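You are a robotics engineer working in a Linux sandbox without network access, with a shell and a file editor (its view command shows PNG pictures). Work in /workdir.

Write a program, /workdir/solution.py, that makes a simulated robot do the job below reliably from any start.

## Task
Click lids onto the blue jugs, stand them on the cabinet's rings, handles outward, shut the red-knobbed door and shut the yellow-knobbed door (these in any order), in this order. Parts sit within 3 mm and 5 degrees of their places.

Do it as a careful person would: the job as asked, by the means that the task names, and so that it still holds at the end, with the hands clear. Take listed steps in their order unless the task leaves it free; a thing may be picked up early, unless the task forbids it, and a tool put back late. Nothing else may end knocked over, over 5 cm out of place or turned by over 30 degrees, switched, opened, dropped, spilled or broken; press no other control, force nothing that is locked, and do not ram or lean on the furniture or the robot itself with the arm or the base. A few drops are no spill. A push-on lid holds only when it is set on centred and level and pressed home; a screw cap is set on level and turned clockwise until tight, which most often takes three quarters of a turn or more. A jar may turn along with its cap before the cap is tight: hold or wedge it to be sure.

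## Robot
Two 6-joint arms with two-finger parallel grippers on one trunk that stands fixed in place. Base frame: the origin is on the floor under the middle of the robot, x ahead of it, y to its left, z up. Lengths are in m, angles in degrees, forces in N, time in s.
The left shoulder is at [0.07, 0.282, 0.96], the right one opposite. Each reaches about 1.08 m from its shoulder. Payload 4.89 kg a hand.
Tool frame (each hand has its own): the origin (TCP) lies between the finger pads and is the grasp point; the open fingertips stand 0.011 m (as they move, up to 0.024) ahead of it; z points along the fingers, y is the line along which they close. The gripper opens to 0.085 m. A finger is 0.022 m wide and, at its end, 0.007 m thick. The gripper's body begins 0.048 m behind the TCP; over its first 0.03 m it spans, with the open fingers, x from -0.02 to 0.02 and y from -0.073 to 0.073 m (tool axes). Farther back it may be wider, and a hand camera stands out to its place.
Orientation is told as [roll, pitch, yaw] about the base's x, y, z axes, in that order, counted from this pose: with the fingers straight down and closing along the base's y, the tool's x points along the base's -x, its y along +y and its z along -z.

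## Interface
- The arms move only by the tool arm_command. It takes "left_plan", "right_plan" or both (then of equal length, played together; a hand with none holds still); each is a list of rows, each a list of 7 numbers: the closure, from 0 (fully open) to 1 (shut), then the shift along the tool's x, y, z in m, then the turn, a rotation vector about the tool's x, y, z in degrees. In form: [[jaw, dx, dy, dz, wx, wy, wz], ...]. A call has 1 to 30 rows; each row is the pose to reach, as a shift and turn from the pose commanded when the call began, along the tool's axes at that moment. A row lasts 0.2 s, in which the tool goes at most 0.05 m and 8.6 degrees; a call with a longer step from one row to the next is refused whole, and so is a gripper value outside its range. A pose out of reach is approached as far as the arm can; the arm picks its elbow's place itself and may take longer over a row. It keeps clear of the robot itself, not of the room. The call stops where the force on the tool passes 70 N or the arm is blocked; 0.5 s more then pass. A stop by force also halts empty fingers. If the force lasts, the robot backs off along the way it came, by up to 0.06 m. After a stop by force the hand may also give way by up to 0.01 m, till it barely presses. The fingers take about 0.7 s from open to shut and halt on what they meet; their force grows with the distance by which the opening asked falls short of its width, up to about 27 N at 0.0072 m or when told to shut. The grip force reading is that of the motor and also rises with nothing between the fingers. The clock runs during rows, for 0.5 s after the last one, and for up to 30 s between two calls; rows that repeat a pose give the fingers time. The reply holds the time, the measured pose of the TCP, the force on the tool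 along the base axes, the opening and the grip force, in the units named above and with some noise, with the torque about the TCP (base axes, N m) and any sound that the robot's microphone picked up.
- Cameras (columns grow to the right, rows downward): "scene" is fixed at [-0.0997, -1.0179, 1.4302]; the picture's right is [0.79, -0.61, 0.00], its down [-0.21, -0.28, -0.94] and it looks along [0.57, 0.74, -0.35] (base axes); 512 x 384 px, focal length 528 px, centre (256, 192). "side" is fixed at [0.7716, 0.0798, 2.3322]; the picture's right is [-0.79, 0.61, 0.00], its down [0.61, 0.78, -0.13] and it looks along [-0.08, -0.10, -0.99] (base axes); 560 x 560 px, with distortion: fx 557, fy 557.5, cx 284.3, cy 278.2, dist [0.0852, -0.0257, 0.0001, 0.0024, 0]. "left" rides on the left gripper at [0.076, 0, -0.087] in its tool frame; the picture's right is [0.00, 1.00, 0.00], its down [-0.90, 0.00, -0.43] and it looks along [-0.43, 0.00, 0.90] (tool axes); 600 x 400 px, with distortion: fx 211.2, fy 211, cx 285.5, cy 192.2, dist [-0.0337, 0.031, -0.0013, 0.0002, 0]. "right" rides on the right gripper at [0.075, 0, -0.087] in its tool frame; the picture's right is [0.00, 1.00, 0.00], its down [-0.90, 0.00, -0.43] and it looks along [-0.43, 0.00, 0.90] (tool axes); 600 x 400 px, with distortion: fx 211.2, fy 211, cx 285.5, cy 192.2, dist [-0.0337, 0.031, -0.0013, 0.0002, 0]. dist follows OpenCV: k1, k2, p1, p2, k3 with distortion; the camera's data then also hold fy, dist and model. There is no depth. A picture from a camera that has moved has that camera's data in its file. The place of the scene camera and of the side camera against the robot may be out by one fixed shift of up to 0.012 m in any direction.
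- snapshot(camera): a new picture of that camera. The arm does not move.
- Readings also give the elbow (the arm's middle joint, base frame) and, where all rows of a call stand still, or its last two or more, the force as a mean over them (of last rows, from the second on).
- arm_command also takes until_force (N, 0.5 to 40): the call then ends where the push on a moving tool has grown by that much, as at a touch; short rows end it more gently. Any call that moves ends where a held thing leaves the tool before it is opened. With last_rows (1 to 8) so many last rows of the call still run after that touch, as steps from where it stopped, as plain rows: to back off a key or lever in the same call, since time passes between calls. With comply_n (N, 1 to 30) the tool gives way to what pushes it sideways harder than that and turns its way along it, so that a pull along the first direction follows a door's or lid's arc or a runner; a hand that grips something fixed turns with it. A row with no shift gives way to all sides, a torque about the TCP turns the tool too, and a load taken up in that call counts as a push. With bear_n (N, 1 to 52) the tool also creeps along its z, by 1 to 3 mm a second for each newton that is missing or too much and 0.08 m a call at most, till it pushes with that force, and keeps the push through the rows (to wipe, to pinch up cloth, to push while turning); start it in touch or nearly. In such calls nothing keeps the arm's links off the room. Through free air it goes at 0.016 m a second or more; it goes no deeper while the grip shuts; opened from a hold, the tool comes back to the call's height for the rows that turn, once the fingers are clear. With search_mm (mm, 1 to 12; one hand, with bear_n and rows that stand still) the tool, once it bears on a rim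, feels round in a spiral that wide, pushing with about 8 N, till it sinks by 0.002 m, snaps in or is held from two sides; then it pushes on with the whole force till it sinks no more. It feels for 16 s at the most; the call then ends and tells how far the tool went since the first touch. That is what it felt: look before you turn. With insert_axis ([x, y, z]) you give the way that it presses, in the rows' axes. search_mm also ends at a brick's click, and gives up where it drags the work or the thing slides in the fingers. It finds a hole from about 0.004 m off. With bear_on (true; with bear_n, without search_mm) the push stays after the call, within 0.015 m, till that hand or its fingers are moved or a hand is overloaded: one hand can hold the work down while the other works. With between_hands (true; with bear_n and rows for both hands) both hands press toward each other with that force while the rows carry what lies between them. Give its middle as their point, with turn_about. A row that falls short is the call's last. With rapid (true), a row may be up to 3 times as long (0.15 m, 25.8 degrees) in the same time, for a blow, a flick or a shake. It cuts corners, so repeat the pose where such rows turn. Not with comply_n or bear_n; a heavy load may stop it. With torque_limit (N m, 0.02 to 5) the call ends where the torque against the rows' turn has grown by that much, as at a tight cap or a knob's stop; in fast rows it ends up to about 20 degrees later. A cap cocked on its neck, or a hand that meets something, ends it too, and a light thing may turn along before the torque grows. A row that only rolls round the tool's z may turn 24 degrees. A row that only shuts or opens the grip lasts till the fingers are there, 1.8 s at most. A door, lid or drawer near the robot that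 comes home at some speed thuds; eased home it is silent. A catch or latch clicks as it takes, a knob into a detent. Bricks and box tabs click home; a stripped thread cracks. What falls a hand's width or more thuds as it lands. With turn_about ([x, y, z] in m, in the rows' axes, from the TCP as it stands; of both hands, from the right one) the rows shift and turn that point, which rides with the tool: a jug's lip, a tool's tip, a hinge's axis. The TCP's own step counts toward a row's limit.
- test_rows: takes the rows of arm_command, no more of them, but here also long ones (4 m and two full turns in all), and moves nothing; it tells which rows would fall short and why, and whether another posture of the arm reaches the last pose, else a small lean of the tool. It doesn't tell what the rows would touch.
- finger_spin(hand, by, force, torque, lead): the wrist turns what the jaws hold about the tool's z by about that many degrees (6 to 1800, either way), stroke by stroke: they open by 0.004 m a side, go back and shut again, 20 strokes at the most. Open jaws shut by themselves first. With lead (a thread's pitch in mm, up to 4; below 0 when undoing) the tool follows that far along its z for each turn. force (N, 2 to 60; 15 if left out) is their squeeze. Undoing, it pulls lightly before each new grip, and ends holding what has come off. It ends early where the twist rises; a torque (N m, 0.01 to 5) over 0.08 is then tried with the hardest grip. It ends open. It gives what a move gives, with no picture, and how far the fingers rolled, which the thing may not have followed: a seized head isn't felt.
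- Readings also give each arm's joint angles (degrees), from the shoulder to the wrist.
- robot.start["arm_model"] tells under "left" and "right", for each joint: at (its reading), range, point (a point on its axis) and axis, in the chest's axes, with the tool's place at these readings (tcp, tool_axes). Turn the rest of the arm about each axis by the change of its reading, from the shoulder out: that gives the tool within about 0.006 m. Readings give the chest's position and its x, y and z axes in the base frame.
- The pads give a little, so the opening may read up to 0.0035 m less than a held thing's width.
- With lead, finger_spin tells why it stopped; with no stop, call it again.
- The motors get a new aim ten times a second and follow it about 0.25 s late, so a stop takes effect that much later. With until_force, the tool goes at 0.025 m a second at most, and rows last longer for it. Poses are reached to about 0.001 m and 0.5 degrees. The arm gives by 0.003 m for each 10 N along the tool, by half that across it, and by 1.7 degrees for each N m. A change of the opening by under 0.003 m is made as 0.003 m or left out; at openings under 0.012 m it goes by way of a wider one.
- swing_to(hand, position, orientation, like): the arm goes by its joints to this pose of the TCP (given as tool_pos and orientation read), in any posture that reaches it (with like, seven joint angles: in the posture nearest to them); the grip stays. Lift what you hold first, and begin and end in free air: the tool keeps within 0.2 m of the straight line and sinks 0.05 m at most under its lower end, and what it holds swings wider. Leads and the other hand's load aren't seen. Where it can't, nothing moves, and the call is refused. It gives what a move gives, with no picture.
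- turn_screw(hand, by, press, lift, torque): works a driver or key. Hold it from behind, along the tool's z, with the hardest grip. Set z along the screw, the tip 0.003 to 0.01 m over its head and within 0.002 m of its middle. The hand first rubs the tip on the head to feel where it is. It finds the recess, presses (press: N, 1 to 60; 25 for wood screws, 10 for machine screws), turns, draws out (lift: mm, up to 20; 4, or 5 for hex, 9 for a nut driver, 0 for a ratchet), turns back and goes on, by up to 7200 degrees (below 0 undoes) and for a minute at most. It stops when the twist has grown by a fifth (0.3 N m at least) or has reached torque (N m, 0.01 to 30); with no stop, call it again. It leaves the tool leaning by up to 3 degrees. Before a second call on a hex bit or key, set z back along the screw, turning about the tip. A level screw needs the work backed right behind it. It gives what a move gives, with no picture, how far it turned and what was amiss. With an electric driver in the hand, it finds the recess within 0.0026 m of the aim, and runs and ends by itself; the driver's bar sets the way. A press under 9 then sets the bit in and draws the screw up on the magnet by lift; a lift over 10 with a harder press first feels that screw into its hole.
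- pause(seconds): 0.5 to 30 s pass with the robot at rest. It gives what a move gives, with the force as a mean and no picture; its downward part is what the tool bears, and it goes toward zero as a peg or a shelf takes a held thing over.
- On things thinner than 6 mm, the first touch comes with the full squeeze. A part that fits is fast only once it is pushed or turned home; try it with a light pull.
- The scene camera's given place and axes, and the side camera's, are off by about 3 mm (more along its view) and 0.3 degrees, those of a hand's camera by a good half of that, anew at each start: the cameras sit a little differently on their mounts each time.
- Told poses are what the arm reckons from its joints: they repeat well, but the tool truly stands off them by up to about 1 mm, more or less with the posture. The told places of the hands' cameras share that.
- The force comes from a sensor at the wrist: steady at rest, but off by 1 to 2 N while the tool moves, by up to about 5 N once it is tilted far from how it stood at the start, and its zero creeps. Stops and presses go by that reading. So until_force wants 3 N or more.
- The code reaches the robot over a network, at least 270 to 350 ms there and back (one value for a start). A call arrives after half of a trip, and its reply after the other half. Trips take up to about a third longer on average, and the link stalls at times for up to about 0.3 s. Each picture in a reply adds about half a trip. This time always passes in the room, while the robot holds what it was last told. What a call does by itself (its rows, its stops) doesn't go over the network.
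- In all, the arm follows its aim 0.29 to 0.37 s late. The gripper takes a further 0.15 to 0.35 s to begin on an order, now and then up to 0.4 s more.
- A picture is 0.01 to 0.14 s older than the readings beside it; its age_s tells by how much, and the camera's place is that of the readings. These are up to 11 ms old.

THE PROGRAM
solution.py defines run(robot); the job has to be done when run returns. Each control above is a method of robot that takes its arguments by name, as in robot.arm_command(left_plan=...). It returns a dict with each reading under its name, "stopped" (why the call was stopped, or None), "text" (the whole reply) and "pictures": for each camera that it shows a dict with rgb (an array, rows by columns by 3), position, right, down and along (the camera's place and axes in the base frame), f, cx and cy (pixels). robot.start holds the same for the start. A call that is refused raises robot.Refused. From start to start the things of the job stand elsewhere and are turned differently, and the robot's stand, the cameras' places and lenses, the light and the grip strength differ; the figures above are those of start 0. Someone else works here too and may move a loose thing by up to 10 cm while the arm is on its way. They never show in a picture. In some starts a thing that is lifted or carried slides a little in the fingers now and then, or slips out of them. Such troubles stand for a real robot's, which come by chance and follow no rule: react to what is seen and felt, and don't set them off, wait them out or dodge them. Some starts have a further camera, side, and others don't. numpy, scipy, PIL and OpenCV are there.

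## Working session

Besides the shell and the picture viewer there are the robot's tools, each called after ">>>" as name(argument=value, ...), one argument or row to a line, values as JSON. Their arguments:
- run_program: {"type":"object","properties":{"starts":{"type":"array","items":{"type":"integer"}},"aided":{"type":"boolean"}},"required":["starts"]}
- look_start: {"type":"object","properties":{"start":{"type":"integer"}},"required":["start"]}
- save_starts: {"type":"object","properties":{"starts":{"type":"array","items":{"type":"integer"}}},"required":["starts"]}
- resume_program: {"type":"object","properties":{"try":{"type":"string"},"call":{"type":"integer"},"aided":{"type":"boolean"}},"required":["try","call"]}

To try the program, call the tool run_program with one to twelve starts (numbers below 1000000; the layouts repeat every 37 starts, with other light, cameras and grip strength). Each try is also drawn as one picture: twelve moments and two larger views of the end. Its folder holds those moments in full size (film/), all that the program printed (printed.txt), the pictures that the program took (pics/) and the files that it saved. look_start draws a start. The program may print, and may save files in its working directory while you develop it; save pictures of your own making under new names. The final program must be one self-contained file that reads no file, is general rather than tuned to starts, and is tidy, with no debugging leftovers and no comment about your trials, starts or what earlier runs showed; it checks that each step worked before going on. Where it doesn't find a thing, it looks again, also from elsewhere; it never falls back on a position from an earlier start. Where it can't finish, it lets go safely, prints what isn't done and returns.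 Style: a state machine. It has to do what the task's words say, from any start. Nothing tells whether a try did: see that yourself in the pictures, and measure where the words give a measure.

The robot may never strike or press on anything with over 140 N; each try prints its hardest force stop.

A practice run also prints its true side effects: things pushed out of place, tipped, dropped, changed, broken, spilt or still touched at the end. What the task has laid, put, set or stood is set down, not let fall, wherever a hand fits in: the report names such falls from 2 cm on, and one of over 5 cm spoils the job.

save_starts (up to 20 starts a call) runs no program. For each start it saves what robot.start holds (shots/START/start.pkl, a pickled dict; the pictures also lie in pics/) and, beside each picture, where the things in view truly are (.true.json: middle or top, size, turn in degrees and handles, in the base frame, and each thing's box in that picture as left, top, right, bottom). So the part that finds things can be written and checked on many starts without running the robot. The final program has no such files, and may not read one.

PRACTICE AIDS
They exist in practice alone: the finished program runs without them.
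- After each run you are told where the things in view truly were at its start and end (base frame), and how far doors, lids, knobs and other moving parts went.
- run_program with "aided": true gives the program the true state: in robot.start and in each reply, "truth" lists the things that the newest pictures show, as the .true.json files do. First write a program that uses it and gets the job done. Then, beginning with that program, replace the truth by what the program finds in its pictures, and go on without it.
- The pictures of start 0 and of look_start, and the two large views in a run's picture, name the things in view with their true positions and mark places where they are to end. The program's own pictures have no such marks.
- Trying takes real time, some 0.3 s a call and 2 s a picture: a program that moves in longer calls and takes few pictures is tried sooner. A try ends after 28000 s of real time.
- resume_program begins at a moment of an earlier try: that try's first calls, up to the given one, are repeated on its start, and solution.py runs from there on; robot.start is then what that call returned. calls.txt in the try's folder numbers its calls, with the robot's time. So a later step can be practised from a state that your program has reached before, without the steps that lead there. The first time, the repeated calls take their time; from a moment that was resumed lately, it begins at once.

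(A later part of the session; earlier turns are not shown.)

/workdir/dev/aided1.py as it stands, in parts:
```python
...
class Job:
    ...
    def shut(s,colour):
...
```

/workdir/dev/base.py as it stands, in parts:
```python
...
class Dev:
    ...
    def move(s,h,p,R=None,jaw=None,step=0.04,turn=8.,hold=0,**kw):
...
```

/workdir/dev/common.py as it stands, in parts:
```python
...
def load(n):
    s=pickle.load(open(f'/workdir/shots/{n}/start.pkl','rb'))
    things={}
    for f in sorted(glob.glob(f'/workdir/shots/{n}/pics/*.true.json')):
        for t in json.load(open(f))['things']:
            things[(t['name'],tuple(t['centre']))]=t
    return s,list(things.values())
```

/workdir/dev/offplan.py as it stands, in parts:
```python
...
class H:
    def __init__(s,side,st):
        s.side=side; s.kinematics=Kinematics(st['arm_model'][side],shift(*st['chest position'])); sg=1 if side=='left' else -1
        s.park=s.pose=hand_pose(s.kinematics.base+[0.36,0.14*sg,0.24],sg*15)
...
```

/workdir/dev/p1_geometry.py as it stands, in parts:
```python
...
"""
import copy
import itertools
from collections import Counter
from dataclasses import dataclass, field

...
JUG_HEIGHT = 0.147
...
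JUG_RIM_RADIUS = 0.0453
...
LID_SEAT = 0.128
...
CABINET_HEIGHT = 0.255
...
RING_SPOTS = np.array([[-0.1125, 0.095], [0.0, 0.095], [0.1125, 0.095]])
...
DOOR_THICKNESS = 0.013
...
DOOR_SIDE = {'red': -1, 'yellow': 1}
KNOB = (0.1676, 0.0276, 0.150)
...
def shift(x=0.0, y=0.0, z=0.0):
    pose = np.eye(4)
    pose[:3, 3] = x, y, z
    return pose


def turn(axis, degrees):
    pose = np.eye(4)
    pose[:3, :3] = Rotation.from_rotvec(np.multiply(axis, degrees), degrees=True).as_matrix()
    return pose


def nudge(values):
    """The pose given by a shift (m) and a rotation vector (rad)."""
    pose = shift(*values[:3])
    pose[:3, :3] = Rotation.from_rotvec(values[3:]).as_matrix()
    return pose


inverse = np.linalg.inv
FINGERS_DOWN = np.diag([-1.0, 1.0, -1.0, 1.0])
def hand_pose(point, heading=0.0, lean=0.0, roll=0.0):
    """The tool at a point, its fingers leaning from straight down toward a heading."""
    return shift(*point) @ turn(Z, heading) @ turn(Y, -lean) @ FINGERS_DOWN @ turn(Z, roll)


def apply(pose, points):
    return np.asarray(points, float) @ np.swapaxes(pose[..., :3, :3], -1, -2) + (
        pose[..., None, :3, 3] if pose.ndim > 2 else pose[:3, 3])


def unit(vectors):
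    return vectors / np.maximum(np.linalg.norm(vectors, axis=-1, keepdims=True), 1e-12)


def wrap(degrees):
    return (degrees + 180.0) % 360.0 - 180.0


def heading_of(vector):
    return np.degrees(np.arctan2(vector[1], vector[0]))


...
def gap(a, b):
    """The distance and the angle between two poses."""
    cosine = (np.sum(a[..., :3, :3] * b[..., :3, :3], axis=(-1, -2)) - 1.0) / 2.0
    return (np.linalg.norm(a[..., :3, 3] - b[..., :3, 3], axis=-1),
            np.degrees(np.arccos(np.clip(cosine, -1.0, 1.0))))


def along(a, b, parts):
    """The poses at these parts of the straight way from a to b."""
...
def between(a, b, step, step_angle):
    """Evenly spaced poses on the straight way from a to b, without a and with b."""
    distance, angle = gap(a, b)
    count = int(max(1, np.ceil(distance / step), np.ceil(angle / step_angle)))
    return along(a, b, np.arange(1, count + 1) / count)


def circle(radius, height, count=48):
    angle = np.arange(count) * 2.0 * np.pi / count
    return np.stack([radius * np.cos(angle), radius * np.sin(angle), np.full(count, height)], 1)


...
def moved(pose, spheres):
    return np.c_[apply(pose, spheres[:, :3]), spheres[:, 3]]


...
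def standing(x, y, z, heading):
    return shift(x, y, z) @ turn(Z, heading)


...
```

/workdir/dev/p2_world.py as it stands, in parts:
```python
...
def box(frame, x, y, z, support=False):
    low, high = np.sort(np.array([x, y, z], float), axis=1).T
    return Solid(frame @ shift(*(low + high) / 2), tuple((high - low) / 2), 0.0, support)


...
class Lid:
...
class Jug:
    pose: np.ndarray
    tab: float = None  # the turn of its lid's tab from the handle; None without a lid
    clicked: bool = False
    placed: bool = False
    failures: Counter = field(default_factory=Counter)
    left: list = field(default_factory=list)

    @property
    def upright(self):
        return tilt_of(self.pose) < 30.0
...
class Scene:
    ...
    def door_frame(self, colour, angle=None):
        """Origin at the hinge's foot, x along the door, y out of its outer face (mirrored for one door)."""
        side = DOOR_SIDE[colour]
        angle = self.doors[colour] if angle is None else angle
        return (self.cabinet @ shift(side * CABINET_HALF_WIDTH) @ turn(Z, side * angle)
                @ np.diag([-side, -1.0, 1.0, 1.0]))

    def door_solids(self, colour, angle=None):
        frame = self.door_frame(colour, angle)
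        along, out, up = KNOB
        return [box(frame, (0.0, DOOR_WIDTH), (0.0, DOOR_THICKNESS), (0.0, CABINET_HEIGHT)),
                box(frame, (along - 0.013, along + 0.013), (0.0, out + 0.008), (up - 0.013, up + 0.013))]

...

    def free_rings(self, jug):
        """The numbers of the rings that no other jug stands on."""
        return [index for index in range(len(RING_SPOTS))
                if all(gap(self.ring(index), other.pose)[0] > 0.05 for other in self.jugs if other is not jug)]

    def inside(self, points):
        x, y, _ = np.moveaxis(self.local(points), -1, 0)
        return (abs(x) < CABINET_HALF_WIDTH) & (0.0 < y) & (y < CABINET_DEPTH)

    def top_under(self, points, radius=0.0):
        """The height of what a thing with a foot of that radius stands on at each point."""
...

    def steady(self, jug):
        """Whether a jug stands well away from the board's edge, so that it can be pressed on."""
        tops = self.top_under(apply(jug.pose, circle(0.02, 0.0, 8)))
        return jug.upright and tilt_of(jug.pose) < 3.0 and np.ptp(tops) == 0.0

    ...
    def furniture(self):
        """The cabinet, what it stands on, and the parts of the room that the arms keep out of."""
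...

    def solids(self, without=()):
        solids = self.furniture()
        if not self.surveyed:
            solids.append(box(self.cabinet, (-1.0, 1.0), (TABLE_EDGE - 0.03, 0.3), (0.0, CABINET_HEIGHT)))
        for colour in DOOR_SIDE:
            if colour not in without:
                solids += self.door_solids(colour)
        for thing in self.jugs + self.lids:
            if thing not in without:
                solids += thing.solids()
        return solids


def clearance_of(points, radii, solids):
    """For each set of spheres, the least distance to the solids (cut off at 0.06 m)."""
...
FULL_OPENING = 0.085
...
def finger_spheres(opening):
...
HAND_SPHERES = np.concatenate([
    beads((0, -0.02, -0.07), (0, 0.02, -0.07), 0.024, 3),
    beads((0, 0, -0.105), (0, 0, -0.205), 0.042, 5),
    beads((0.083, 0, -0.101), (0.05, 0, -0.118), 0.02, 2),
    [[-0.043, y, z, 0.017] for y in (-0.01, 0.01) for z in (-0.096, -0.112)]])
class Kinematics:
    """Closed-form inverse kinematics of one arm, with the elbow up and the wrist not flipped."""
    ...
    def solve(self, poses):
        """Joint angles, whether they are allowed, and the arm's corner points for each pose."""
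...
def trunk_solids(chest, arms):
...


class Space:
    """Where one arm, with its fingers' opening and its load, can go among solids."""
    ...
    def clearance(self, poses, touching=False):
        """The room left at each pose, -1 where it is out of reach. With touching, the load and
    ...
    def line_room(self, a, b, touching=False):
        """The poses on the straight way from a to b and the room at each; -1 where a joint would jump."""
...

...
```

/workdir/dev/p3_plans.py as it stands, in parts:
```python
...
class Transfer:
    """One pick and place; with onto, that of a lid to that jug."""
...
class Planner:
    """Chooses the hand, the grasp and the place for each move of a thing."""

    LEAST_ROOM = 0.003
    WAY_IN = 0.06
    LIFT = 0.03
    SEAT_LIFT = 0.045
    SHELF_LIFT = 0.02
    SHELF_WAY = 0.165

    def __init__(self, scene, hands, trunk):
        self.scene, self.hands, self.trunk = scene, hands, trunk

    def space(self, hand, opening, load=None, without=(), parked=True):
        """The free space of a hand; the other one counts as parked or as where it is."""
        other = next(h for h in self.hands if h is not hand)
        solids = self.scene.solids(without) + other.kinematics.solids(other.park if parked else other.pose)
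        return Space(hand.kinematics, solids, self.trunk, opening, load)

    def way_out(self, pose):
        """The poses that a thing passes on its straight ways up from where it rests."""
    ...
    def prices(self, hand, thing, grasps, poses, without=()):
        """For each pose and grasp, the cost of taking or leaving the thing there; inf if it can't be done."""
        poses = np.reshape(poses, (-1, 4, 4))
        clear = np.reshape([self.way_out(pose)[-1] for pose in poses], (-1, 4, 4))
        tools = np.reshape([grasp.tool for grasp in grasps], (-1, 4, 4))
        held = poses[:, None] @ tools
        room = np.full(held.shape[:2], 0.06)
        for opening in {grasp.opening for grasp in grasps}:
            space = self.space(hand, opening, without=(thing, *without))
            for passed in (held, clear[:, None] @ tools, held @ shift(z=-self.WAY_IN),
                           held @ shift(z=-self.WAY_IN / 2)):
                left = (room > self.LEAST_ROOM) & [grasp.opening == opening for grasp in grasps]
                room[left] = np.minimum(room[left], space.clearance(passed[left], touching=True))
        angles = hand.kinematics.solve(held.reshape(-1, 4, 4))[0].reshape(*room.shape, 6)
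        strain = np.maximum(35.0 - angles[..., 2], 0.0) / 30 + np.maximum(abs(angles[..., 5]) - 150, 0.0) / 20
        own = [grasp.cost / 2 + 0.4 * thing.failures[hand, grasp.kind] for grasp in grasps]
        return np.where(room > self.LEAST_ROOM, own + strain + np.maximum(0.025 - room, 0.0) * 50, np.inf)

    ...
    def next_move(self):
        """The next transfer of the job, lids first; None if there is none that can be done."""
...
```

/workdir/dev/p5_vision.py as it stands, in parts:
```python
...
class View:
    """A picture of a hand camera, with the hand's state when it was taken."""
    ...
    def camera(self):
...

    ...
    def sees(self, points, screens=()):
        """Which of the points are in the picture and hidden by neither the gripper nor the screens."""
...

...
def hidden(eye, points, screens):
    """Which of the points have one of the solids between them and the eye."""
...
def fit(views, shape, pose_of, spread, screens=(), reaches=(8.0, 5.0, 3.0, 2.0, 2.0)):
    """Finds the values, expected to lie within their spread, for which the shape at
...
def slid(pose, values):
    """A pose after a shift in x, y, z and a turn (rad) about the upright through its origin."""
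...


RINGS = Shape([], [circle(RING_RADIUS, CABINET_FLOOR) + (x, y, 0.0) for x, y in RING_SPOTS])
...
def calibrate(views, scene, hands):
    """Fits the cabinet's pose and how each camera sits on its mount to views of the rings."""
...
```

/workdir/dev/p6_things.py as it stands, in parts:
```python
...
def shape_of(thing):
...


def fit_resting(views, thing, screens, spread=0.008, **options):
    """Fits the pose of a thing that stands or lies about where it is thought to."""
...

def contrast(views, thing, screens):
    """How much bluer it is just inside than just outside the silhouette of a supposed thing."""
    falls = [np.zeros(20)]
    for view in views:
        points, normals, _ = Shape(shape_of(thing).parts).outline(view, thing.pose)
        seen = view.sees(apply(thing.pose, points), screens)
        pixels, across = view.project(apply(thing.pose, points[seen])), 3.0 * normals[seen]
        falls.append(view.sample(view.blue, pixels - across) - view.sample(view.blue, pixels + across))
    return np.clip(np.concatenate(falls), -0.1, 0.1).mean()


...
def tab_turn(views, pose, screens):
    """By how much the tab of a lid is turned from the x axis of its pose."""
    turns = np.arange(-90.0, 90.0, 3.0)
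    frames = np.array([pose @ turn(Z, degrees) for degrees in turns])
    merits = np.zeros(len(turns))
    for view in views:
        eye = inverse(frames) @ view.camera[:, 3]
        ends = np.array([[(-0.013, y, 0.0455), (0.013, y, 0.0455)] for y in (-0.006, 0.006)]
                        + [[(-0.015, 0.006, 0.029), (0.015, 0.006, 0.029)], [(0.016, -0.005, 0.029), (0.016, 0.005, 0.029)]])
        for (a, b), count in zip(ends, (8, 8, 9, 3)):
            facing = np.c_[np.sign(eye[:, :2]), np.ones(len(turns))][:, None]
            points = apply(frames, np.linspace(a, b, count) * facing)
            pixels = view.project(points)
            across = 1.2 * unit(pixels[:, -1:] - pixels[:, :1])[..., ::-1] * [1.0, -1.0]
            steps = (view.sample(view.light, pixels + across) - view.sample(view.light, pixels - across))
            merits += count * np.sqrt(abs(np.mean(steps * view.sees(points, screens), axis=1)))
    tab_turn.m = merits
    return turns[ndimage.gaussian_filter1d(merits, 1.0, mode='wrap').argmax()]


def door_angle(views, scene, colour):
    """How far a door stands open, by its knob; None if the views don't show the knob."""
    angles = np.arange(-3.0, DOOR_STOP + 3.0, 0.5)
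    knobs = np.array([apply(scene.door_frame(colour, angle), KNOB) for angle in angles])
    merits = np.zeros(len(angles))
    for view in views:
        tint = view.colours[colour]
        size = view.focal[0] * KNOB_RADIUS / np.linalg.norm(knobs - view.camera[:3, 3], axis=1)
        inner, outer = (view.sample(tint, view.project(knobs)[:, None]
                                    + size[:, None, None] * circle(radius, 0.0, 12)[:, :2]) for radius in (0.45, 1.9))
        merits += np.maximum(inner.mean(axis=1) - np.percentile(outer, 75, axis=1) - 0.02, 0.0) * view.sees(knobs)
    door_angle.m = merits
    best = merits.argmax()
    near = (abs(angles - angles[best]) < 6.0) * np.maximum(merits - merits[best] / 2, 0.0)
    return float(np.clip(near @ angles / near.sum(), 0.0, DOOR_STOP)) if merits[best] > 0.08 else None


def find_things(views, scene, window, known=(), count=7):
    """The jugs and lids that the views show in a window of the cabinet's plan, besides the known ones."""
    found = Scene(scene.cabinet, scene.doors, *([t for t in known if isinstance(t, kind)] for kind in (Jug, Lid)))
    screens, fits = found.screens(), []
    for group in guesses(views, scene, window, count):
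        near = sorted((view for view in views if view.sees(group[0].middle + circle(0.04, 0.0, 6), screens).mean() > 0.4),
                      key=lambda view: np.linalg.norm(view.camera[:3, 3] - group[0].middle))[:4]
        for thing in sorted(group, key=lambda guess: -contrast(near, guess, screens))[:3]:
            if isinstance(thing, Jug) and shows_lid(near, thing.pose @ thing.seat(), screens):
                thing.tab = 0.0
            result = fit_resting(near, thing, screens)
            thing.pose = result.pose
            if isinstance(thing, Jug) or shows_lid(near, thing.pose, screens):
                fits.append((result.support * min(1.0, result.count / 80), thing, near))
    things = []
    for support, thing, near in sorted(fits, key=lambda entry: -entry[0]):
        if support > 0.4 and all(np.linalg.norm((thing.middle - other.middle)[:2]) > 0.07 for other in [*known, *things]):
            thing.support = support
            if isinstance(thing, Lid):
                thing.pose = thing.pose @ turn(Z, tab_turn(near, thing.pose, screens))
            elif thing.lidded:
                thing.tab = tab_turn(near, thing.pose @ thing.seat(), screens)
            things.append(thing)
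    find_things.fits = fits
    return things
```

```bash
cd /workdir/dev; cp -r /workdir/dev /tmp/dev_backup1 2>/dev/null; cat > p4_hands.py <<'E'


# -------------------------------------------------------------------------------- driving the arms


class Trouble(Exception):
    """A step did not work out."""


class Hand:
    """One arm with its gripper and camera: sends poses as rows and keeps the newest readings."""

    ROWS = 30

    def __init__(self, robot, side, readings, chest):
        self.robot, self.side, self.readings = robot, side, readings
        self.kinematics = Kinematics(robot.start['arm_model'][side], chest)
        self.outward = np.sign(self.kinematics.base[1])
        self.park = hand_pose(self.kinematics.base + [0.36, 0.14 * self.outward, 0.24], 15.0 * self.outward)
        self.eye = apply(inverse(self.pose), robot.start['pictures'][side]['position'])
        self.mount = np.eye(4)  # how the camera stands off its told pose
        self.aim = self.pose
        self.opening = FULL_OPENING
        self.heard = ''
        self.load = None
        self.held = None  # the load's pose in the tool's frame

    @property
    def pose(self):
        pose = shift(*self.readings[self.side + '_tool_pos'])
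        angles = self.readings[self.side + '_orientation']
        pose[:3, :3] = Rotation.from_euler('xyz', angles, degrees=True).as_matrix()
        return pose @ FINGERS_DOWN

    @property
    def width(self):
        return self.readings[self.side + '_gripper_width']

    @property
    def force(self):
        return np.array(self.readings[self.side + '_ft_force'])

    def holding(self, pose):
        """The tool's pose that brings the load to a pose."""
        return pose @ inverse(self.held)

    def look(self):
        return View(self.robot.snapshot(camera=self.side)['pictures'][self.side], self)

    def send(self, poses, **options):
        """Plays the poses as the rows of one call; returns why it stopped early, if it did."""
        steps = inverse(self.aim) @ np.array(poses)
        turns = Rotation.from_matrix(steps[:, :3, :3]).as_rotvec(degrees=True)
        closure = np.full(len(steps), np.clip(1.0 - self.opening / FULL_OPENING, 0.0, 1.0))
        plan = {self.side + '_plan': np.c_[closure, steps[:, :3, 3], turns].tolist()}
        try:
            reply = self.robot.arm_command(**plan, **options)
        except self.robot.Refused as refusal:
            raise Trouble(f'the {self.side} arm refused a move: {refusal}') from refusal
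        self.readings.update(reply)
        self.heard = ' '.join(line for line in reply['text'].splitlines() if line.startswith('heard'))
        self.aim = self.pose if reply['stopped'] else poses[-1]
        if self.load is not None:
            self.load.pose = self.pose @ self.held
        return reply['stopped']

    def go(self, goal, speed=0.2, tolerance=0.002):
        """Moves straight through free air, easing in and out."""
        for _ in range(3):
            distance, angle = gap(self.aim, goal)
            rows = max(7.5 * distance / speed, angle / 5.3 * max(1.0, 0.12 / speed), 2.0)
            calls = int(np.ceil(rows / (self.ROWS - 1)))
            parts = np.linspace(0.0, 1.0, int(np.ceil(rows / calls)) + 1)[1:]
            for end in along(self.aim, goal, np.arange(1, calls + 1) / calls):
                stopped = self.send([*along(self.aim, end, parts ** 2 * (3.0 - 2.0 * parts)), end])
                if stopped:
                    raise Trouble(f'the {self.side} arm was stopped: {stopped}')
            distance, angle = gap(self.pose, goal)
            if distance < tolerance and angle < 1.0:
                return
            self.aim = self.pose
        if distance > 0.005 or angle > 3.0:
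            raise Trouble(f'the {self.side} arm fell short of a pose')

    def feel(self, goal, force, step=0.005):
        """Moves straight and slowly until it meets that much force; returns the way that is left."""
        line = between(self.aim, goal, step, 1.0)
        for first in range(0, len(line), self.ROWS):
            if self.send(line[first:first + self.ROWS], until_force=force):
                break
        return gap(self.pose, goal)[0]

    def grip(self, opening):
        if opening != self.opening:
            self.opening = opening
            self.send([self.aim])

    def press_down(self, sound, limit):
        """Pushes down in small steps up to a force; True if the sound was heard."""
        start = self.aim
        self.send([start] * 2)
        slack = self.force[2]
        for depth in np.arange(0.003, 0.03, 0.003):
            stopped = self.send([shift(z=-depth) @ start] * 3)
            if stopped or sound in self.heard or self.force[2] - slack > limit:
                break
        heard = sound in self.heard
        self.go(shift(z=min(self.pose[2, 3] - start[2, 3], 0.0)) @ start, 0.06)
        return heard
E
cat > p3b.txt <<'E'

    def refuge(self, hand, grasp):
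        """A transfer that leaves the load of a hand at the nearest free place; None if there is none."""
        thing = hand.load
        choices = [(thing.left[-1][None], [0.0]), self.spots(thing)]
        if isinstance(thing, Jug):
            poses, costs = self.spots(thing, upright=False)
            choices.append((poses, costs + 3.0))
        poses, costs = (np.concatenate(column) for column in zip(*choices))
        distance, angle = gap(poses, thing.pose)
        costs = costs + self.prices(hand, thing, [grasp], poses)[:, 0] + 4.0 * distance + angle / 200
        for index in np.argsort(costs)[:8]:
            if costs[index] < np.inf and self.route(hand, hand.holding(self.way_out(poses[index])[-1])):
                return Transfer(hand, thing, grasp, poses[index], costs[index])
        return None

    def present_space(self, hand):
        """The free space of a hand as it is now, with its load."""
        if hand.load is None:
            return self.space(hand, hand.width, parked=False)
        return self.space(hand, hand.width, moved(hand.held, hand.load.spheres()), (hand.load,), parked=False)

    def route(self, hand, goal):
        """Way points from where a hand is to the goal; None if there are none."""
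        space = self.present_space(hand)
        way = space.route(hand.aim, goal)
        if way is None and hand.load is None:
            legs = space.route(hand.park, goal), space.route(hand.aim, hand.park)
            way = legs[1] + legs[0] if all(legs) else None
        return way

    def way_back(self, hand):
        """The end of the short straight move that best frees a hand; None where it is free."""
        space, pose = self.present_space(hand), hand.aim
        if space.clearance(pose[None])[0] > 0.015:
            return None
        ways = [-pose[:3, 2], Z, unit(Z - pose[:3, 2]), -self.scene.cabinet[:3, 1],
                unit(hand.kinematics.base - pose[:3, 3])]
        ends = [shift(*0.05 * way) @ pose for way in ways]
        rooms = [space.line_room(pose, end)[1] for end in ends]
        return ends[np.argmax([3.0 * room.min() + room.mean() for room in rooms])]

    def viewpoints(self, hand, points, distance, tilt, heading=None, near=None, without=()):
        """Tool poses from which the camera sees the points from about that distance, tilt (from
        straight down) and heading, the best first."""
        ray = turn(Y, -self.VIEW_RAY)[:3, 2]
        choices = np.array(list(itertools.product(range(-180, 180, 15), range(0, 71, 14), (1.0, 1.3))))
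        poses = np.array([hand_pose(points.mean(axis=0), way, slant - self.VIEW_RAY)
                          @ shift(*-hand.eye - farther * distance * ray) for way, slant, farther in choices])
        ways, slants, farther = choices.T
        away, angle = gap(poses, hand.park if near is None else near)
        costs = abs(slants - tilt) / 50 + 2.0 * farther + 0.5 * away + angle / 400
        if heading is not None:
            costs += abs(wrap(ways - heading)) / 100
        free = np.flatnonzero(self.space(hand, hand.opening).clearance(poses) > Space.MARGIN)
        screens = self.scene.screens(without)
        costs[free] += [5.0 * hidden(apply(pose, hand.eye), points, screens).mean() for pose in poses[free]]
        return poses[free[np.argsort(costs[free])]]

    def past_load(self, view, points):
        """Tool poses near the present one from which the camera sees the points past its load, the best first."""
        hand = view.hand
        steps = np.concatenate([circle(radius, height, 12) for radius, height in ((0.06, 0.02), (0.085, 0.03))])
        poses = np.array([shift(*step) @ hand.aim for step in steps])
        poses = poses[self.present_space(hand).clearance(poses) > 0.015]
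        merits = []
        for pose in poses:
            seen = apply(view.tool @ inverse(pose), points)
            ray = unit(seen.mean(axis=0) - view.camera[:3, 3])
            merits.append(view.sees(seen, hand.load.solids()).mean() - ray[2])
        return poses[np.argsort(np.negative(merits))]

    def door_sweeps(self, colour):
        """Hands with the poses in which their shut fingers push a door round to its frame, the best first."""
        scene = self.scene
        angles = np.linspace(scene.doors[colour] + 12.0, 0.0, 25)
        spots = [apply(scene.door_frame(colour, angle), self.DOOR_PUSH) for angle in angles]
        body = np.r_[HAND_SPHERES, finger_spheres(0.0)[7:15]]
        sweeps = []
        for hand in self.hands:
            space = self.space(hand, 0.0, without=(colour,))
            for heading, lean in itertools.product(range(-180, 180, 15), (0, 15, 30)):
                poses = np.array([hand_pose(spot, heading, lean) @ shift(z=-0.017) for spot in spots])
                joints = hand.kinematics.solve(poses)[0]
                room = space.clearance(poses).min()
                if room > 0.005 and abs(np.diff(joints, axis=0)).max() < 15.0:
                    room = min(room, *(clearance_of(apply(pose[None], body[:, :3]), body[:, 3],
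                                                    scene.door_solids(colour, angle))[0]
                                       for pose, angle in zip(poses[::4], angles[::4])))
                    sweeps.append((lean / 30 + max(0.02 - room, 0.0) * 100 + max(35.0 - joints[:, 2].min(), 0.0) / 20
                                   + abs(joints[:, 5]).max() / 300, hand, poses))
        return [sweep[1:] for sweep in sorted(sweeps, key=lambda sweep: sweep[0])]
E
cat p3b.txt >> p3_plans.py; rm p3b.txt
python3 - <<'E'
s=open('p3_plans.py').read()
s=s.replace("    SHELF_WAY = 0.165\n","""    SHELF_WAY = 0.165
    VIEW_RAY = 12.0  # from the fingers' direction to the middle of the camera's free view
    DOOR_PUSH = (0.15, DOOR_THICKNESS + 0.014, CABINET_HEIGHT - 0.018)
""")
s=s.replace("""        poses = np.reshape(poses, (-1, 4, 4))
        clear =""","""        poses = np.reshape(poses, (-1, 4, 4))
        clear =""")
open('p3_plans.py','w').write(s)
s=open('p2_world.py').read()
s=s.replace("""    def solids(self, without=()):
        solids = self.furniture()
""","""    def solids(self, without=()):
        if self.cabinet is None:
            return [box(np.eye(4), (0.3, 2.0), (-2.0, 2.0), (0.0, 1.02))]
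        solids = self.furniture()
""")
open('p2_world.py','w').write(s)
s=open('p6_things.py').read()
s=s.replace("    tab_turn.m = merits\n","").replace("    door_angle.m = merits\n","").replace("            thing.support = support\n","").replace("    find_things.fits = fits\n","")
s=s.replace('''def contrast(''','''def fit_held(view, thing, screens):
    """Fits the pose of a thing in the fingers, in which it may have slid down or swung."""
    def attempt(sunk, swung, spread):
        held = turn(Y, swung) @ inverse(view.tool) @ shift(z=-sunk) @ thing.pose
        return fit([view], shape_of(thing),
                   lambda values, _: view.tool @ nudge(values[:6]) @ held @ nudge([0, 0, 0, 0, 0, values[6]]),
                   spread, screens)

    still = attempt(0.0, 0.0, (0.002, 0.001, 0.001, 0.004, 0.004, 0.004, 0.05))
    slipped = max((attempt(sunk, swung, (0.004, 0.001, 0.004, 0.01, 0.06, 0.01, 0.05))
                   for sunk, swung in ((0.0, 0.0), (0.006, 0.0), (0.012, 0.0), (0.002, 10.0), (0.002, -10.0))),
                  key=lambda found: found.support)
    return slipped if slipped.support > still.support + 0.05 else still


def contrast(''')
open('p6_things.py','w').write(s)
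E
cat > p7_job.py <<'E'


# ------------------------------------------------------------------------------- the state machine


class Job:
    """Each state is a method that returns the next state; any Trouble leads to recover."""

    JUGS = len(RING_SPOTS)
    MOST_TROUBLES = 16
    MOST_MOVES = 36
    SEEN = 0.33  # the least support of a fit that counts as seeing the thing
    AREAS = ((0.08, -0.11), (0.30, 0.05), (0.45, -0.05), (0.6, 0.03))
    SEAT_TRIES = ((0.0, 0.0), (0.0, 0.0), (0.0012, 0.0), (-0.0012, 0.0), (0.0, 0.0012), (0.0, -0.0012))

    def __init__(self, robot):
        readings = dict(robot.start)
        chest = shift(*readings['chest position'])
        chest[:3, :3] = np.transpose(readings['chest axes'])
        self.hands = [Hand(robot, side, readings, chest) for side in ('left', 'right')]
        self.scene = Scene()
        self.planner = Planner(self.scene, self.hands, trunk_solids(chest, [hand.kinematics for hand in self.hands]))
        self.move = None
        self.calibrated = False
        self.shut = set()
        self.tries = Counter()

    def run(self):
        state = self.find_cabinet
        while state is not None:
            try:
                state = state()
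            except Trouble as trouble:
                print(f'{state.__name__}: {trouble}')
                self.tries['trouble'] += 1
                state = self.recover if self.tries['trouble'] < self.MOST_TROUBLES else self.finish

    # ----- steps that several states share

    def travel(self, hand, goal, speed=0.22):
        """Takes a hand to the goal round whatever is in the way, once the other hand is parked."""
        for mover in sorted(self.hands, key=lambda other: other is hand):
            end = goal if mover is hand else mover.park
            if mover is hand or gap(mover.pose, end)[0] > 0.01:
                way = self.planner.route(mover, end)
                if way is None:
                    raise Trouble(f'there is no way for the {mover.side} arm')
                for pose in way:
                    mover.go(pose, speed if mover.load is None else 0.15)

    def look_from(self, hand, poses):
        """The view from the first of the poses that the hand can get to, as a list; empty if it gets to none."""
        for pose in poses[:4]:
            if self.planner.route(hand, pose):
                self.travel(hand, pose)
                return [hand.look()]
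        return []

    def locate(self, thing, views):
        """Measures where a resting thing is; the newest view has to show it."""
        screens = self.scene.screens((thing,))
        before, thing.pose = thing.pose, fit_resting(views, thing, screens).pose
        if fit_resting(views[-1:], thing, screens, reaches=(2.0,)).support < self.SEEN:
            thing.pose = before
            raise Trouble(f'a {type(thing).__name__.lower()} is not where it was')

    def check_hold(self):
        """Measures how the load lies in the fingers; returns the view."""
        hand, thing = self.move.hand, self.move.thing
        if hand.width < self.move.grasp.width - 0.006:
            raise Trouble('the fingers are empty')
        view = hand.look()
        found = fit_held(view, thing, self.scene.screens((thing,)))
        if found.support < self.SEEN:
            raise Trouble('the load is not seen in the fingers')
        thing.pose, hand.held = found.pose, inverse(hand.pose) @ found.pose
        return view

    def true_grasp(self):
        return replace(self.move.grasp, tool=inverse(self.move.hand.held))

    def lower(self, pose):
        """Lets the load down toward a pose until it is borne; returns how far above the pose that is."""
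        hand = self.move.hand
        hand.go(hand.holding(shift(z=0.012) @ pose), 0.08, tolerance=0.0006)
        hand.feel(hand.holding(shift(z=-0.007) @ pose), 3.5, 0.0012)
        return hand.load.pose[2, 3] - pose[2, 3]

    def let_go(self):
        """Opens the fingers and draws the hand back."""
        hand = self.move.hand
        hand.load = None
        hand.grip(self.move.grasp.opening)
        hand.go(hand.aim @ shift(z=-Planner.WAY_IN), 0.1)

    def off_ring(self, jug, ring, distance, angle):
        off = inverse(ring) @ jug.pose
        return np.hypot(*off[:2, 3]) > distance or abs(heading_of(off[:3, 0])) > angle

    # ----- states

    def find_cabinet(self):
        for heading, lean in ((-15.0, 28.0), (15.0, 20.0), (-45.0, 20.0), (-15.0, 40.0)):
            views = []
            for hand in self.hands:
                hand.grip(0.0)
                views += self.look_from(hand, [hand_pose((0.52, 0.24 * hand.outward, 1.2), heading * hand.outward, lean)])
            self.scene.cabinet = find_cabinet(views) if views else None
            if self.scene.cabinet is not None:
                return self.survey
        return self.finish

    def survey(self):
        """Looks over the table from above, from further sides as long as a jug or a lid is missing."""
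        scene, views = self.scene, []
        remembered = scene.jugs + scene.lids
        scene.jugs, scene.lids, scene.surveyed = [], [], False
        rings = np.concatenate([apply(scene.ring(index), circle(0.045, 0.0, 6)) for index in range(self.JUGS)])
        inward = heading_of(scene.cabinet[:3, 1])
        for swing, tilt, spread in ((0.0, 34.0, 1.0), (60.0, 20.0, 1.15), (-60.0, 45.0, 0.85)):
            for hand in self.hands:
                hand.grip(0.0)
                sights = [] if self.calibrated else [(rings, 0.47, 64.0, inward), (rings, 0.42, 34.0, 70.0),
                                                     (rings, 0.42, 34.0, -70.0)]
                for x, y in self.AREAS:
                    area = np.r_[circle(0.07, 0.02, 6), circle(0.07, 0.1, 6)] + (-hand.outward * spread * x, y, 0.0)
                    sights.append((apply(scene.cabinet, area), 0.43, tilt, inward + swing))
                for sight in sights:
                    views += self.look_from(hand, self.planner.viewpoints(hand, *sight))
            if not self.calibrated:
                self.calibrated = calibrate(views, scene, self.hands).support > self.SEEN
            for colour in DOOR_SIDE:
                angle = door_angle(views, scene, colour)
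                scene.doors[colour] = scene.doors[colour] if angle is None else angle
            take_stock(views, scene, remembered)
            if len(scene.jugs) >= self.JUGS and len(scene.lids) >= sum(not jug.clicked for jug in scene.jugs):
                break
        scene.surveyed = True
        return self.choose

    def choose(self):
        if sum(jug.placed for jug in self.scene.jugs) == self.JUGS:
            return self.inspect
        self.tries['move'] += 1
        self.move = self.planner.next_move() if self.tries['move'] <= self.MOST_MOVES else None
        if self.move is not None:
            return self.approach
        self.tries['stuck'] += 1
        if self.tries['stuck'] > 2:
            return self.finish
        raise Trouble('no move is left that would help')

    def approach(self):
        """Finds the thing anew, from above and then from where the fingers start in."""
        hand, thing, grasp = self.move.hand, self.move.thing, self.move.grasp
        back = grasp.tool @ shift(z=-Planner.WAY_IN)
        hand.grip(grasp.opening)
        views = self.look_from(hand, self.planner.viewpoints(
            hand, thing.middle + circle(0.045, 0.0, 8), 0.27, 14.0, near=thing.pose @ back, without=(thing,)))
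        if views:
            self.locate(thing, views)
        self.travel(hand, thing.pose @ back)
        self.locate(thing, views + [hand.look()])
        if grasp.kind == 'tab':
            self.move.grasp = grasp
        hand.go(thing.pose @ back, 0.1)
        return self.take

    def take(self):
        hand, thing, grasp = self.move.hand, self.move.thing, self.move.grasp
        expected = thing.pose
        if hand.feel(expected @ grasp.tool, 6.0) > 0.008:
            raise Trouble('the fingers met something on their way in')
        self.locate(thing, [hand.look()])
        if gap(thing.pose, expected)[0] > 0.006:
            raise Trouble('the thing has moved from between the fingers')
        thing.pose = expected
        hand.grip(0.0)
        if abs(hand.width - grasp.width) > 0.006:
            raise Trouble('the fingers did not close on the thing')
        hand.load, hand.held = thing, inverse(hand.pose) @ expected
        thing.left.append(expected)
        for pose in self.planner.way_out(expected):
            hand.go(hand.holding(pose), 0.07)
        self.check_hold()
        return self.carry

    def carry(self):
        hand, thing, target, onto = self.move.hand, self.move.thing, self.move.target, self.move.onto
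        self.travel(hand, hand.holding(self.planner.way_out(target)[-1]))
        self.check_hold()
        if self.planner.prices(hand, thing, [self.true_grasp()], target, (onto,))[0, 0] == np.inf:
            raise Trouble('the load has swung too far in the fingers')
        if onto is not None:
            self.tries['seat'] = 0
            return self.seat_lid
        return self.shelve if self.scene.inside(target[:3, 3]) else self.set_down

    def set_down(self):
        hand, thing = self.move.hand, self.move.thing
        self.lower(self.move.target)
        self.let_go()
        thing.pose = self.move.target
        self.locate(thing, [hand.look()])
        return self.choose

    def seat_lid(self):
        """Finds the jug's mouth past the lid and lets the lid down into it."""
        hand, jug = self.move.hand, self.move.onto
        if self.tries['seat'] == len(self.SEAT_TRIES):
            jug.failures[hand, 'seat'] += 1
            raise Trouble('the lid does not go onto the jug')
        aside = apply(turn(Z, heading_of(self.move.target[:3, 0])), [*self.SEAT_TRIES[self.tries['seat']], 0.0])
        self.tries['seat'] += 1

        def seat(height):
            return standing(*jug.pose[:3, 3] + aside + (LID_SEAT + height) * Z, heading_of(self.move.target[:3, 0]))

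        mouth_points = apply(jug.pose, circle(JUG_RIM_RADIUS, JUG_HEIGHT, 16))
        views = self.look_from(hand, self.planner.past_load(self.check_hold(), mouth_points))
        if views:
            self.locate(jug, views)
        self.travel(hand, hand.holding(seat(Planner.SEAT_LIFT)))
        self.locate(jug, views + [self.check_hold()])
        if not self.scene.steady(jug):
            raise Trouble('the jug stands too near an edge')
        hand.go(hand.holding(seat(0.03)), 0.06, tolerance=0.0005)
        if hand.feel(hand.holding(seat(-0.004)), 4.0, 0.0015) < 0.015:
            return self.press_lid
        hand.go(hand.holding(seat(Planner.SEAT_LIFT)), 0.06)
        return self.seat_lid

    def press_lid(self):
        """Presses the lid home; without a snap, a lift tells whether it holds."""
        hand, lid, jug = self.move.hand, self.move.thing, self.move.onto
        snapped = hand.press_down('snap', 36.0)
        seated = hand.aim
        lidded = replace(jug, tab=wrap(heading_of(lid.pose[:3, 0]) - heading_of(jug.pose[:3, 0])))
        if not snapped:
            hand.go(shift(z=Planner.SEAT_LIFT) @ seated, 0.06)
            views, screens = [hand.look()], self.scene.screens((jug,))
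            lifted = replace(lidded, pose=shift(z=Planner.SEAT_LIFT) @ jug.pose)
            if fit_resting(views, jug, screens).support > fit_resting(views, lifted, screens).support:
                return self.seat_lid
            hand.feel(seated, 4.0, 0.002)
        jug.tab, jug.clicked = lidded.tab, True
        self.scene.lids.remove(lid)
        self.let_go()
        self.locate(jug, [hand.look()])
        return self.choose

    def shelve(self):
        """Takes the jug into the cabinet and stands it on its ring as the camera sees that."""
        hand, jug, ring = self.move.hand, self.move.thing, self.move.target
        raised = self.planner.way_out(ring)[0]
        hand.go(hand.holding(self.planner.way_out(ring)[-1]), 0.08)
        if hand.feel(hand.holding(raised), 6.0) > 0.008:
            raise Trouble('the jug met something on its way into the cabinet')
        for _ in range(3):
            hand.go(hand.holding(raised), 0.06)
            ring = ring_as_seen(self.check_hold(), self.scene, self.move.target)
            self.lower(ring)
            self.check_hold()
            if not self.off_ring(jug, ring, 0.0012, 2.0):
                break
        self.let_go()
        jug.pose = standing(*jug.pose[:2, 3], ring[2, 3], heading_of(jug.pose[:3, 0]))
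        self.locate(jug, [hand.look()])
        jug.placed = not self.off_ring(jug, ring, 0.0024, 4.0)
        return self.choose

    def inspect(self):
        """Makes sure, before the doors are shut, that every jug still stands on its ring."""
        scene = self.scene
        self.move = None
        for jug in scene.jugs:
            hand = min(self.hands, key=lambda hand: np.linalg.norm(hand.kinematics.base - jug.middle))
            hand.grip(0.0)
            points = apply(jug.pose, np.r_[circle(0.04, 0.0, 6), circle(0.045, JUG_HEIGHT, 6)])
            views = []
            for tilt in (70.0, 14.0):
                views += self.look_from(hand, self.planner.viewpoints(
                    hand, points, 0.28, tilt, heading_of(scene.cabinet[:3, 1]), hand.aim, (jug,)))
            if views:
                self.locate(jug, views)
                jug.placed = not self.off_ring(jug, scene.nearest_ring(jug), 0.004, 5.0)
        return self.shut_door if all(jug.placed for jug in scene.jugs) else self.choose

    def shut_door(self):
        """Eases the next door shut with the fingertips, until they feel it home."""
        scene = self.scene
        colour = next((colour for colour in DOOR_SIDE if colour not in self.shut), None)
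        if colour is None:
            return self.finish
        for hand, poses in self.planner.door_sweeps(colour)[:6]:
            hand.grip(0.0)
            if self.planner.route(hand, shift(z=0.06) @ poses[0]):
                break
        else:
            raise Trouble(f'the {colour}-knobbed door is out of reach')
        self.travel(hand, shift(z=0.06) @ poses[0])
        if hand.feel(poses[0], 5.0) > 0.008:
            raise Trouble(f'the fingers met something beside the {colour}-knobbed door')
        outward = scene.door_frame(colour, 0.0)[:3, 1]
        if not hand.send(poses[1:], until_force=12.0):
            hand.feel(shift(*-0.014 * outward) @ poses[-1], 5.0, 0.0015)
        fingers = finger_spheres(0.0)
        ajar = clearance_of(apply(hand.pose[None], fingers[:, :3]), fingers[:, 3], scene.door_solids(colour, 0.0))[0]
        hand.go(shift(*0.02 * outward) @ hand.aim, 0.06)
        hand.go(shift(z=0.06) @ hand.aim, 0.1)
        if ajar > 0.004:
            raise Trouble(f'the {colour}-knobbed door did not go home')
        scene.doors[colour] = 0.0
        knob = apply(scene.door_frame(colour), KNOB) + circle(0.02, 0.0, 4)
        views = self.look_from(hand, self.planner.viewpoints(
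            hand, knob, 0.27, 28.0, heading_of(scene.cabinet[:3, 1]), hand.aim, (colour,)))
        scene.doors[colour] = door_angle(views, scene, colour) or 0.0
        if scene.doors[colour] > 6.0:
            raise Trouble(f'the {colour}-knobbed door has come open again')
        self.shut.add(colour)
        return self.shut_door

    def free_hands(self):
        """Sets down what a hand still holds and takes both hands out of the work."""
        for hand in self.hands:
            if hand.load is not None and hand.width > self.move.grasp.width - 0.006:
                self.back_off(hand)
                refuge = self.planner.refuge(hand, self.true_grasp())
                if refuge is None:
                    hand.feel(shift(z=-0.3) @ hand.aim, 4.0)
                else:
                    *inner, outer = self.planner.way_out(refuge.target)
                    self.travel(hand, hand.holding(outer))
                    for pose in inner:
                        hand.feel(hand.holding(pose), 6.0)
                    self.lower(refuge.target)
                self.let_go()
            hand.load = None
            if self.move is not None and self.move.hand is hand:
                hand.grip(self.move.grasp.opening)
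            self.back_off(hand)
        self.travel(self.hands[0], self.hands[0].park)

    def back_off(self, hand):
        for _ in range(4):
            pose = self.planner.way_back(hand)
            if pose is None:
                break
            hand.feel(pose, 10.0)

    def recover(self):
        if self.scene.cabinet is None:
            return self.find_cabinet
        if self.move is not None:
            self.move.thing.failures[self.move.hand, self.move.grasp.kind] += 1
        self.free_hands()
        self.move = None
        return self.survey

    def finish(self):
        """Leaves the hands empty and clear, and tells what is not done."""
        try:
            if self.scene.cabinet is not None:
                self.free_hands()
        except Trouble as trouble:
            print(f'the hands are not clear: {trouble}')
        jugs = self.scene.jugs
        for count, what in ((sum(jug.clicked for jug in jugs), 'without a lid'),
                            (sum(jug.placed for jug in jugs), 'not on a ring')):
            if count < self.JUGS:
                print(f'Not done: {self.JUGS - count} of {self.JUGS} jugs {what}.')
        for colour in DOOR_SIDE:
            if colour not in self.shut:
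                print(f'Not done: the {colour}-knobbed door is not shut.')


def run(robot):
    Job(robot).run()
E
cat >> p6_things.py <<'E'


def take_stock(views, scene, remembered):
    """Puts the jugs and lids that the views show into the scene, with what is remembered of them."""
    scene.jugs, scene.lids = [], []
    kept = []
    for thing in remembered:
        screens = Scene(scene.cabinet, scene.doors, [other for other in remembered if other is not thing]).screens()
        near = nearest_views(views, thing, screens)
        found = fit_resting(near, thing, screens, 0.004)
        if found.support * min(1.0, found.count / 80) > 0.45 and scene.rests(thing):
            thing.pose = found.pose
            kept.append(thing)
    things = kept + find_things(views, scene, ((-0.85, 0.85), (-0.2, 0.24)), kept)
    scene.lids = [thing for thing in things if isinstance(thing, Lid)]
    scene.jugs = [thing for thing in things if isinstance(thing, Jug)]
    lost = [thing for thing in remembered if isinstance(thing, Jug) and thing not in kept]
    lid_came_off = len(scene.lids) > len(RING_SPOTS) - sum(getattr(thing, 'clicked', False) for thing in remembered)
    for jug in scene.jugs:
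        if jug not in kept and lost:
            old = min(lost, key=lambda old: np.linalg.norm(old.middle - jug.middle) + (old.lidded != jug.lidded))
            lost.remove(old)
            jug.failures, jug.clicked = old.failures, old.clicked and (jug.lidded or not lid_came_off)
            if jug.clicked and not jug.lidded:
                jug.tab = old.tab
        if jug.lidded and not jug.clicked:
            scene.lids.append(Lid(jug.pose @ jug.seat()))
            jug.tab = None


def ring_as_seen(view, scene, ring):
    """The pose of a jug on a ring, by the rings that this view shows."""
    found = fit([view], RINGS, lambda values, _: slid(scene.cabinet, values), (0.001, 0.001, 0.0003, 0.002),
                scene.screens(), (3.0, 2.0, 2.0))
    return found.pose @ inverse(scene.cabinet) @ ring if found.support > 0.4 else ring
E
python3 - <<'E'
s=open('p6_things.py').read()
a=s.index("        near = sorted((view for view in views if view.sees(group[0]"); b=s.index("        for thing in sorted(group")
s=s[:a]+"        near = nearest_views(views, group[0], screens)\n"+s[b:]
s=s.replace('''def find_things(''','''def nearest_views(views, thing, screens):
    showing = [view for view in views if view.sees(thing.middle + circle(0.04, 0.0, 6), screens).mean() > 0.4]
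    return sorted(showing, key=lambda view: np.linalg.norm(view.camera[:3, 3] - thing.middle))[:4]


def find_things(''')
open('p6_things.py','w').write(s)
s=open('p1_geometry.py').read()
s=s.replace("import copy\n","").replace("import dataclass, field","import dataclass, field, replace")
open('p1_geometry.py','w').write(s)
s=open('p2_world.py').read()
s=s.replace('''    def free_rings(''','''    def nearest_ring(self, jug):
        return min(map(self.ring, range(len(RING_SPOTS))), key=lambda ring: gap(ring, jug.pose)[0])

    def free_rings(''')
s=s.replace('''    def steady(''','''    def rests(self, thing):
        """Whether a thing's pose has it down on a top."""
        spheres = moved(thing.pose, thing.spheres())
        return (spheres[:, 2] - spheres[:, 3] - self.top_under(spheres[:, :3])).min() < 0.008

    def steady(''')
open('p2_world.py','w').write(s)
E
cat o1.txt o2.txt | cut -c1-14
```

```text
1 OK 10 34s r-
3 OK 10 17s r-
5 OK 10 21s r-
7 OK 9 49s r-L
9 OK 9 95s r-L
11 OK 10 22s r
2 OK 7 48s r-L
4 OK 9 25s r-L
6 OK 9 27s r-L
8 OK 9 19s r-L
10 OK 9 55s r-
12 OK 8 55s r-
```

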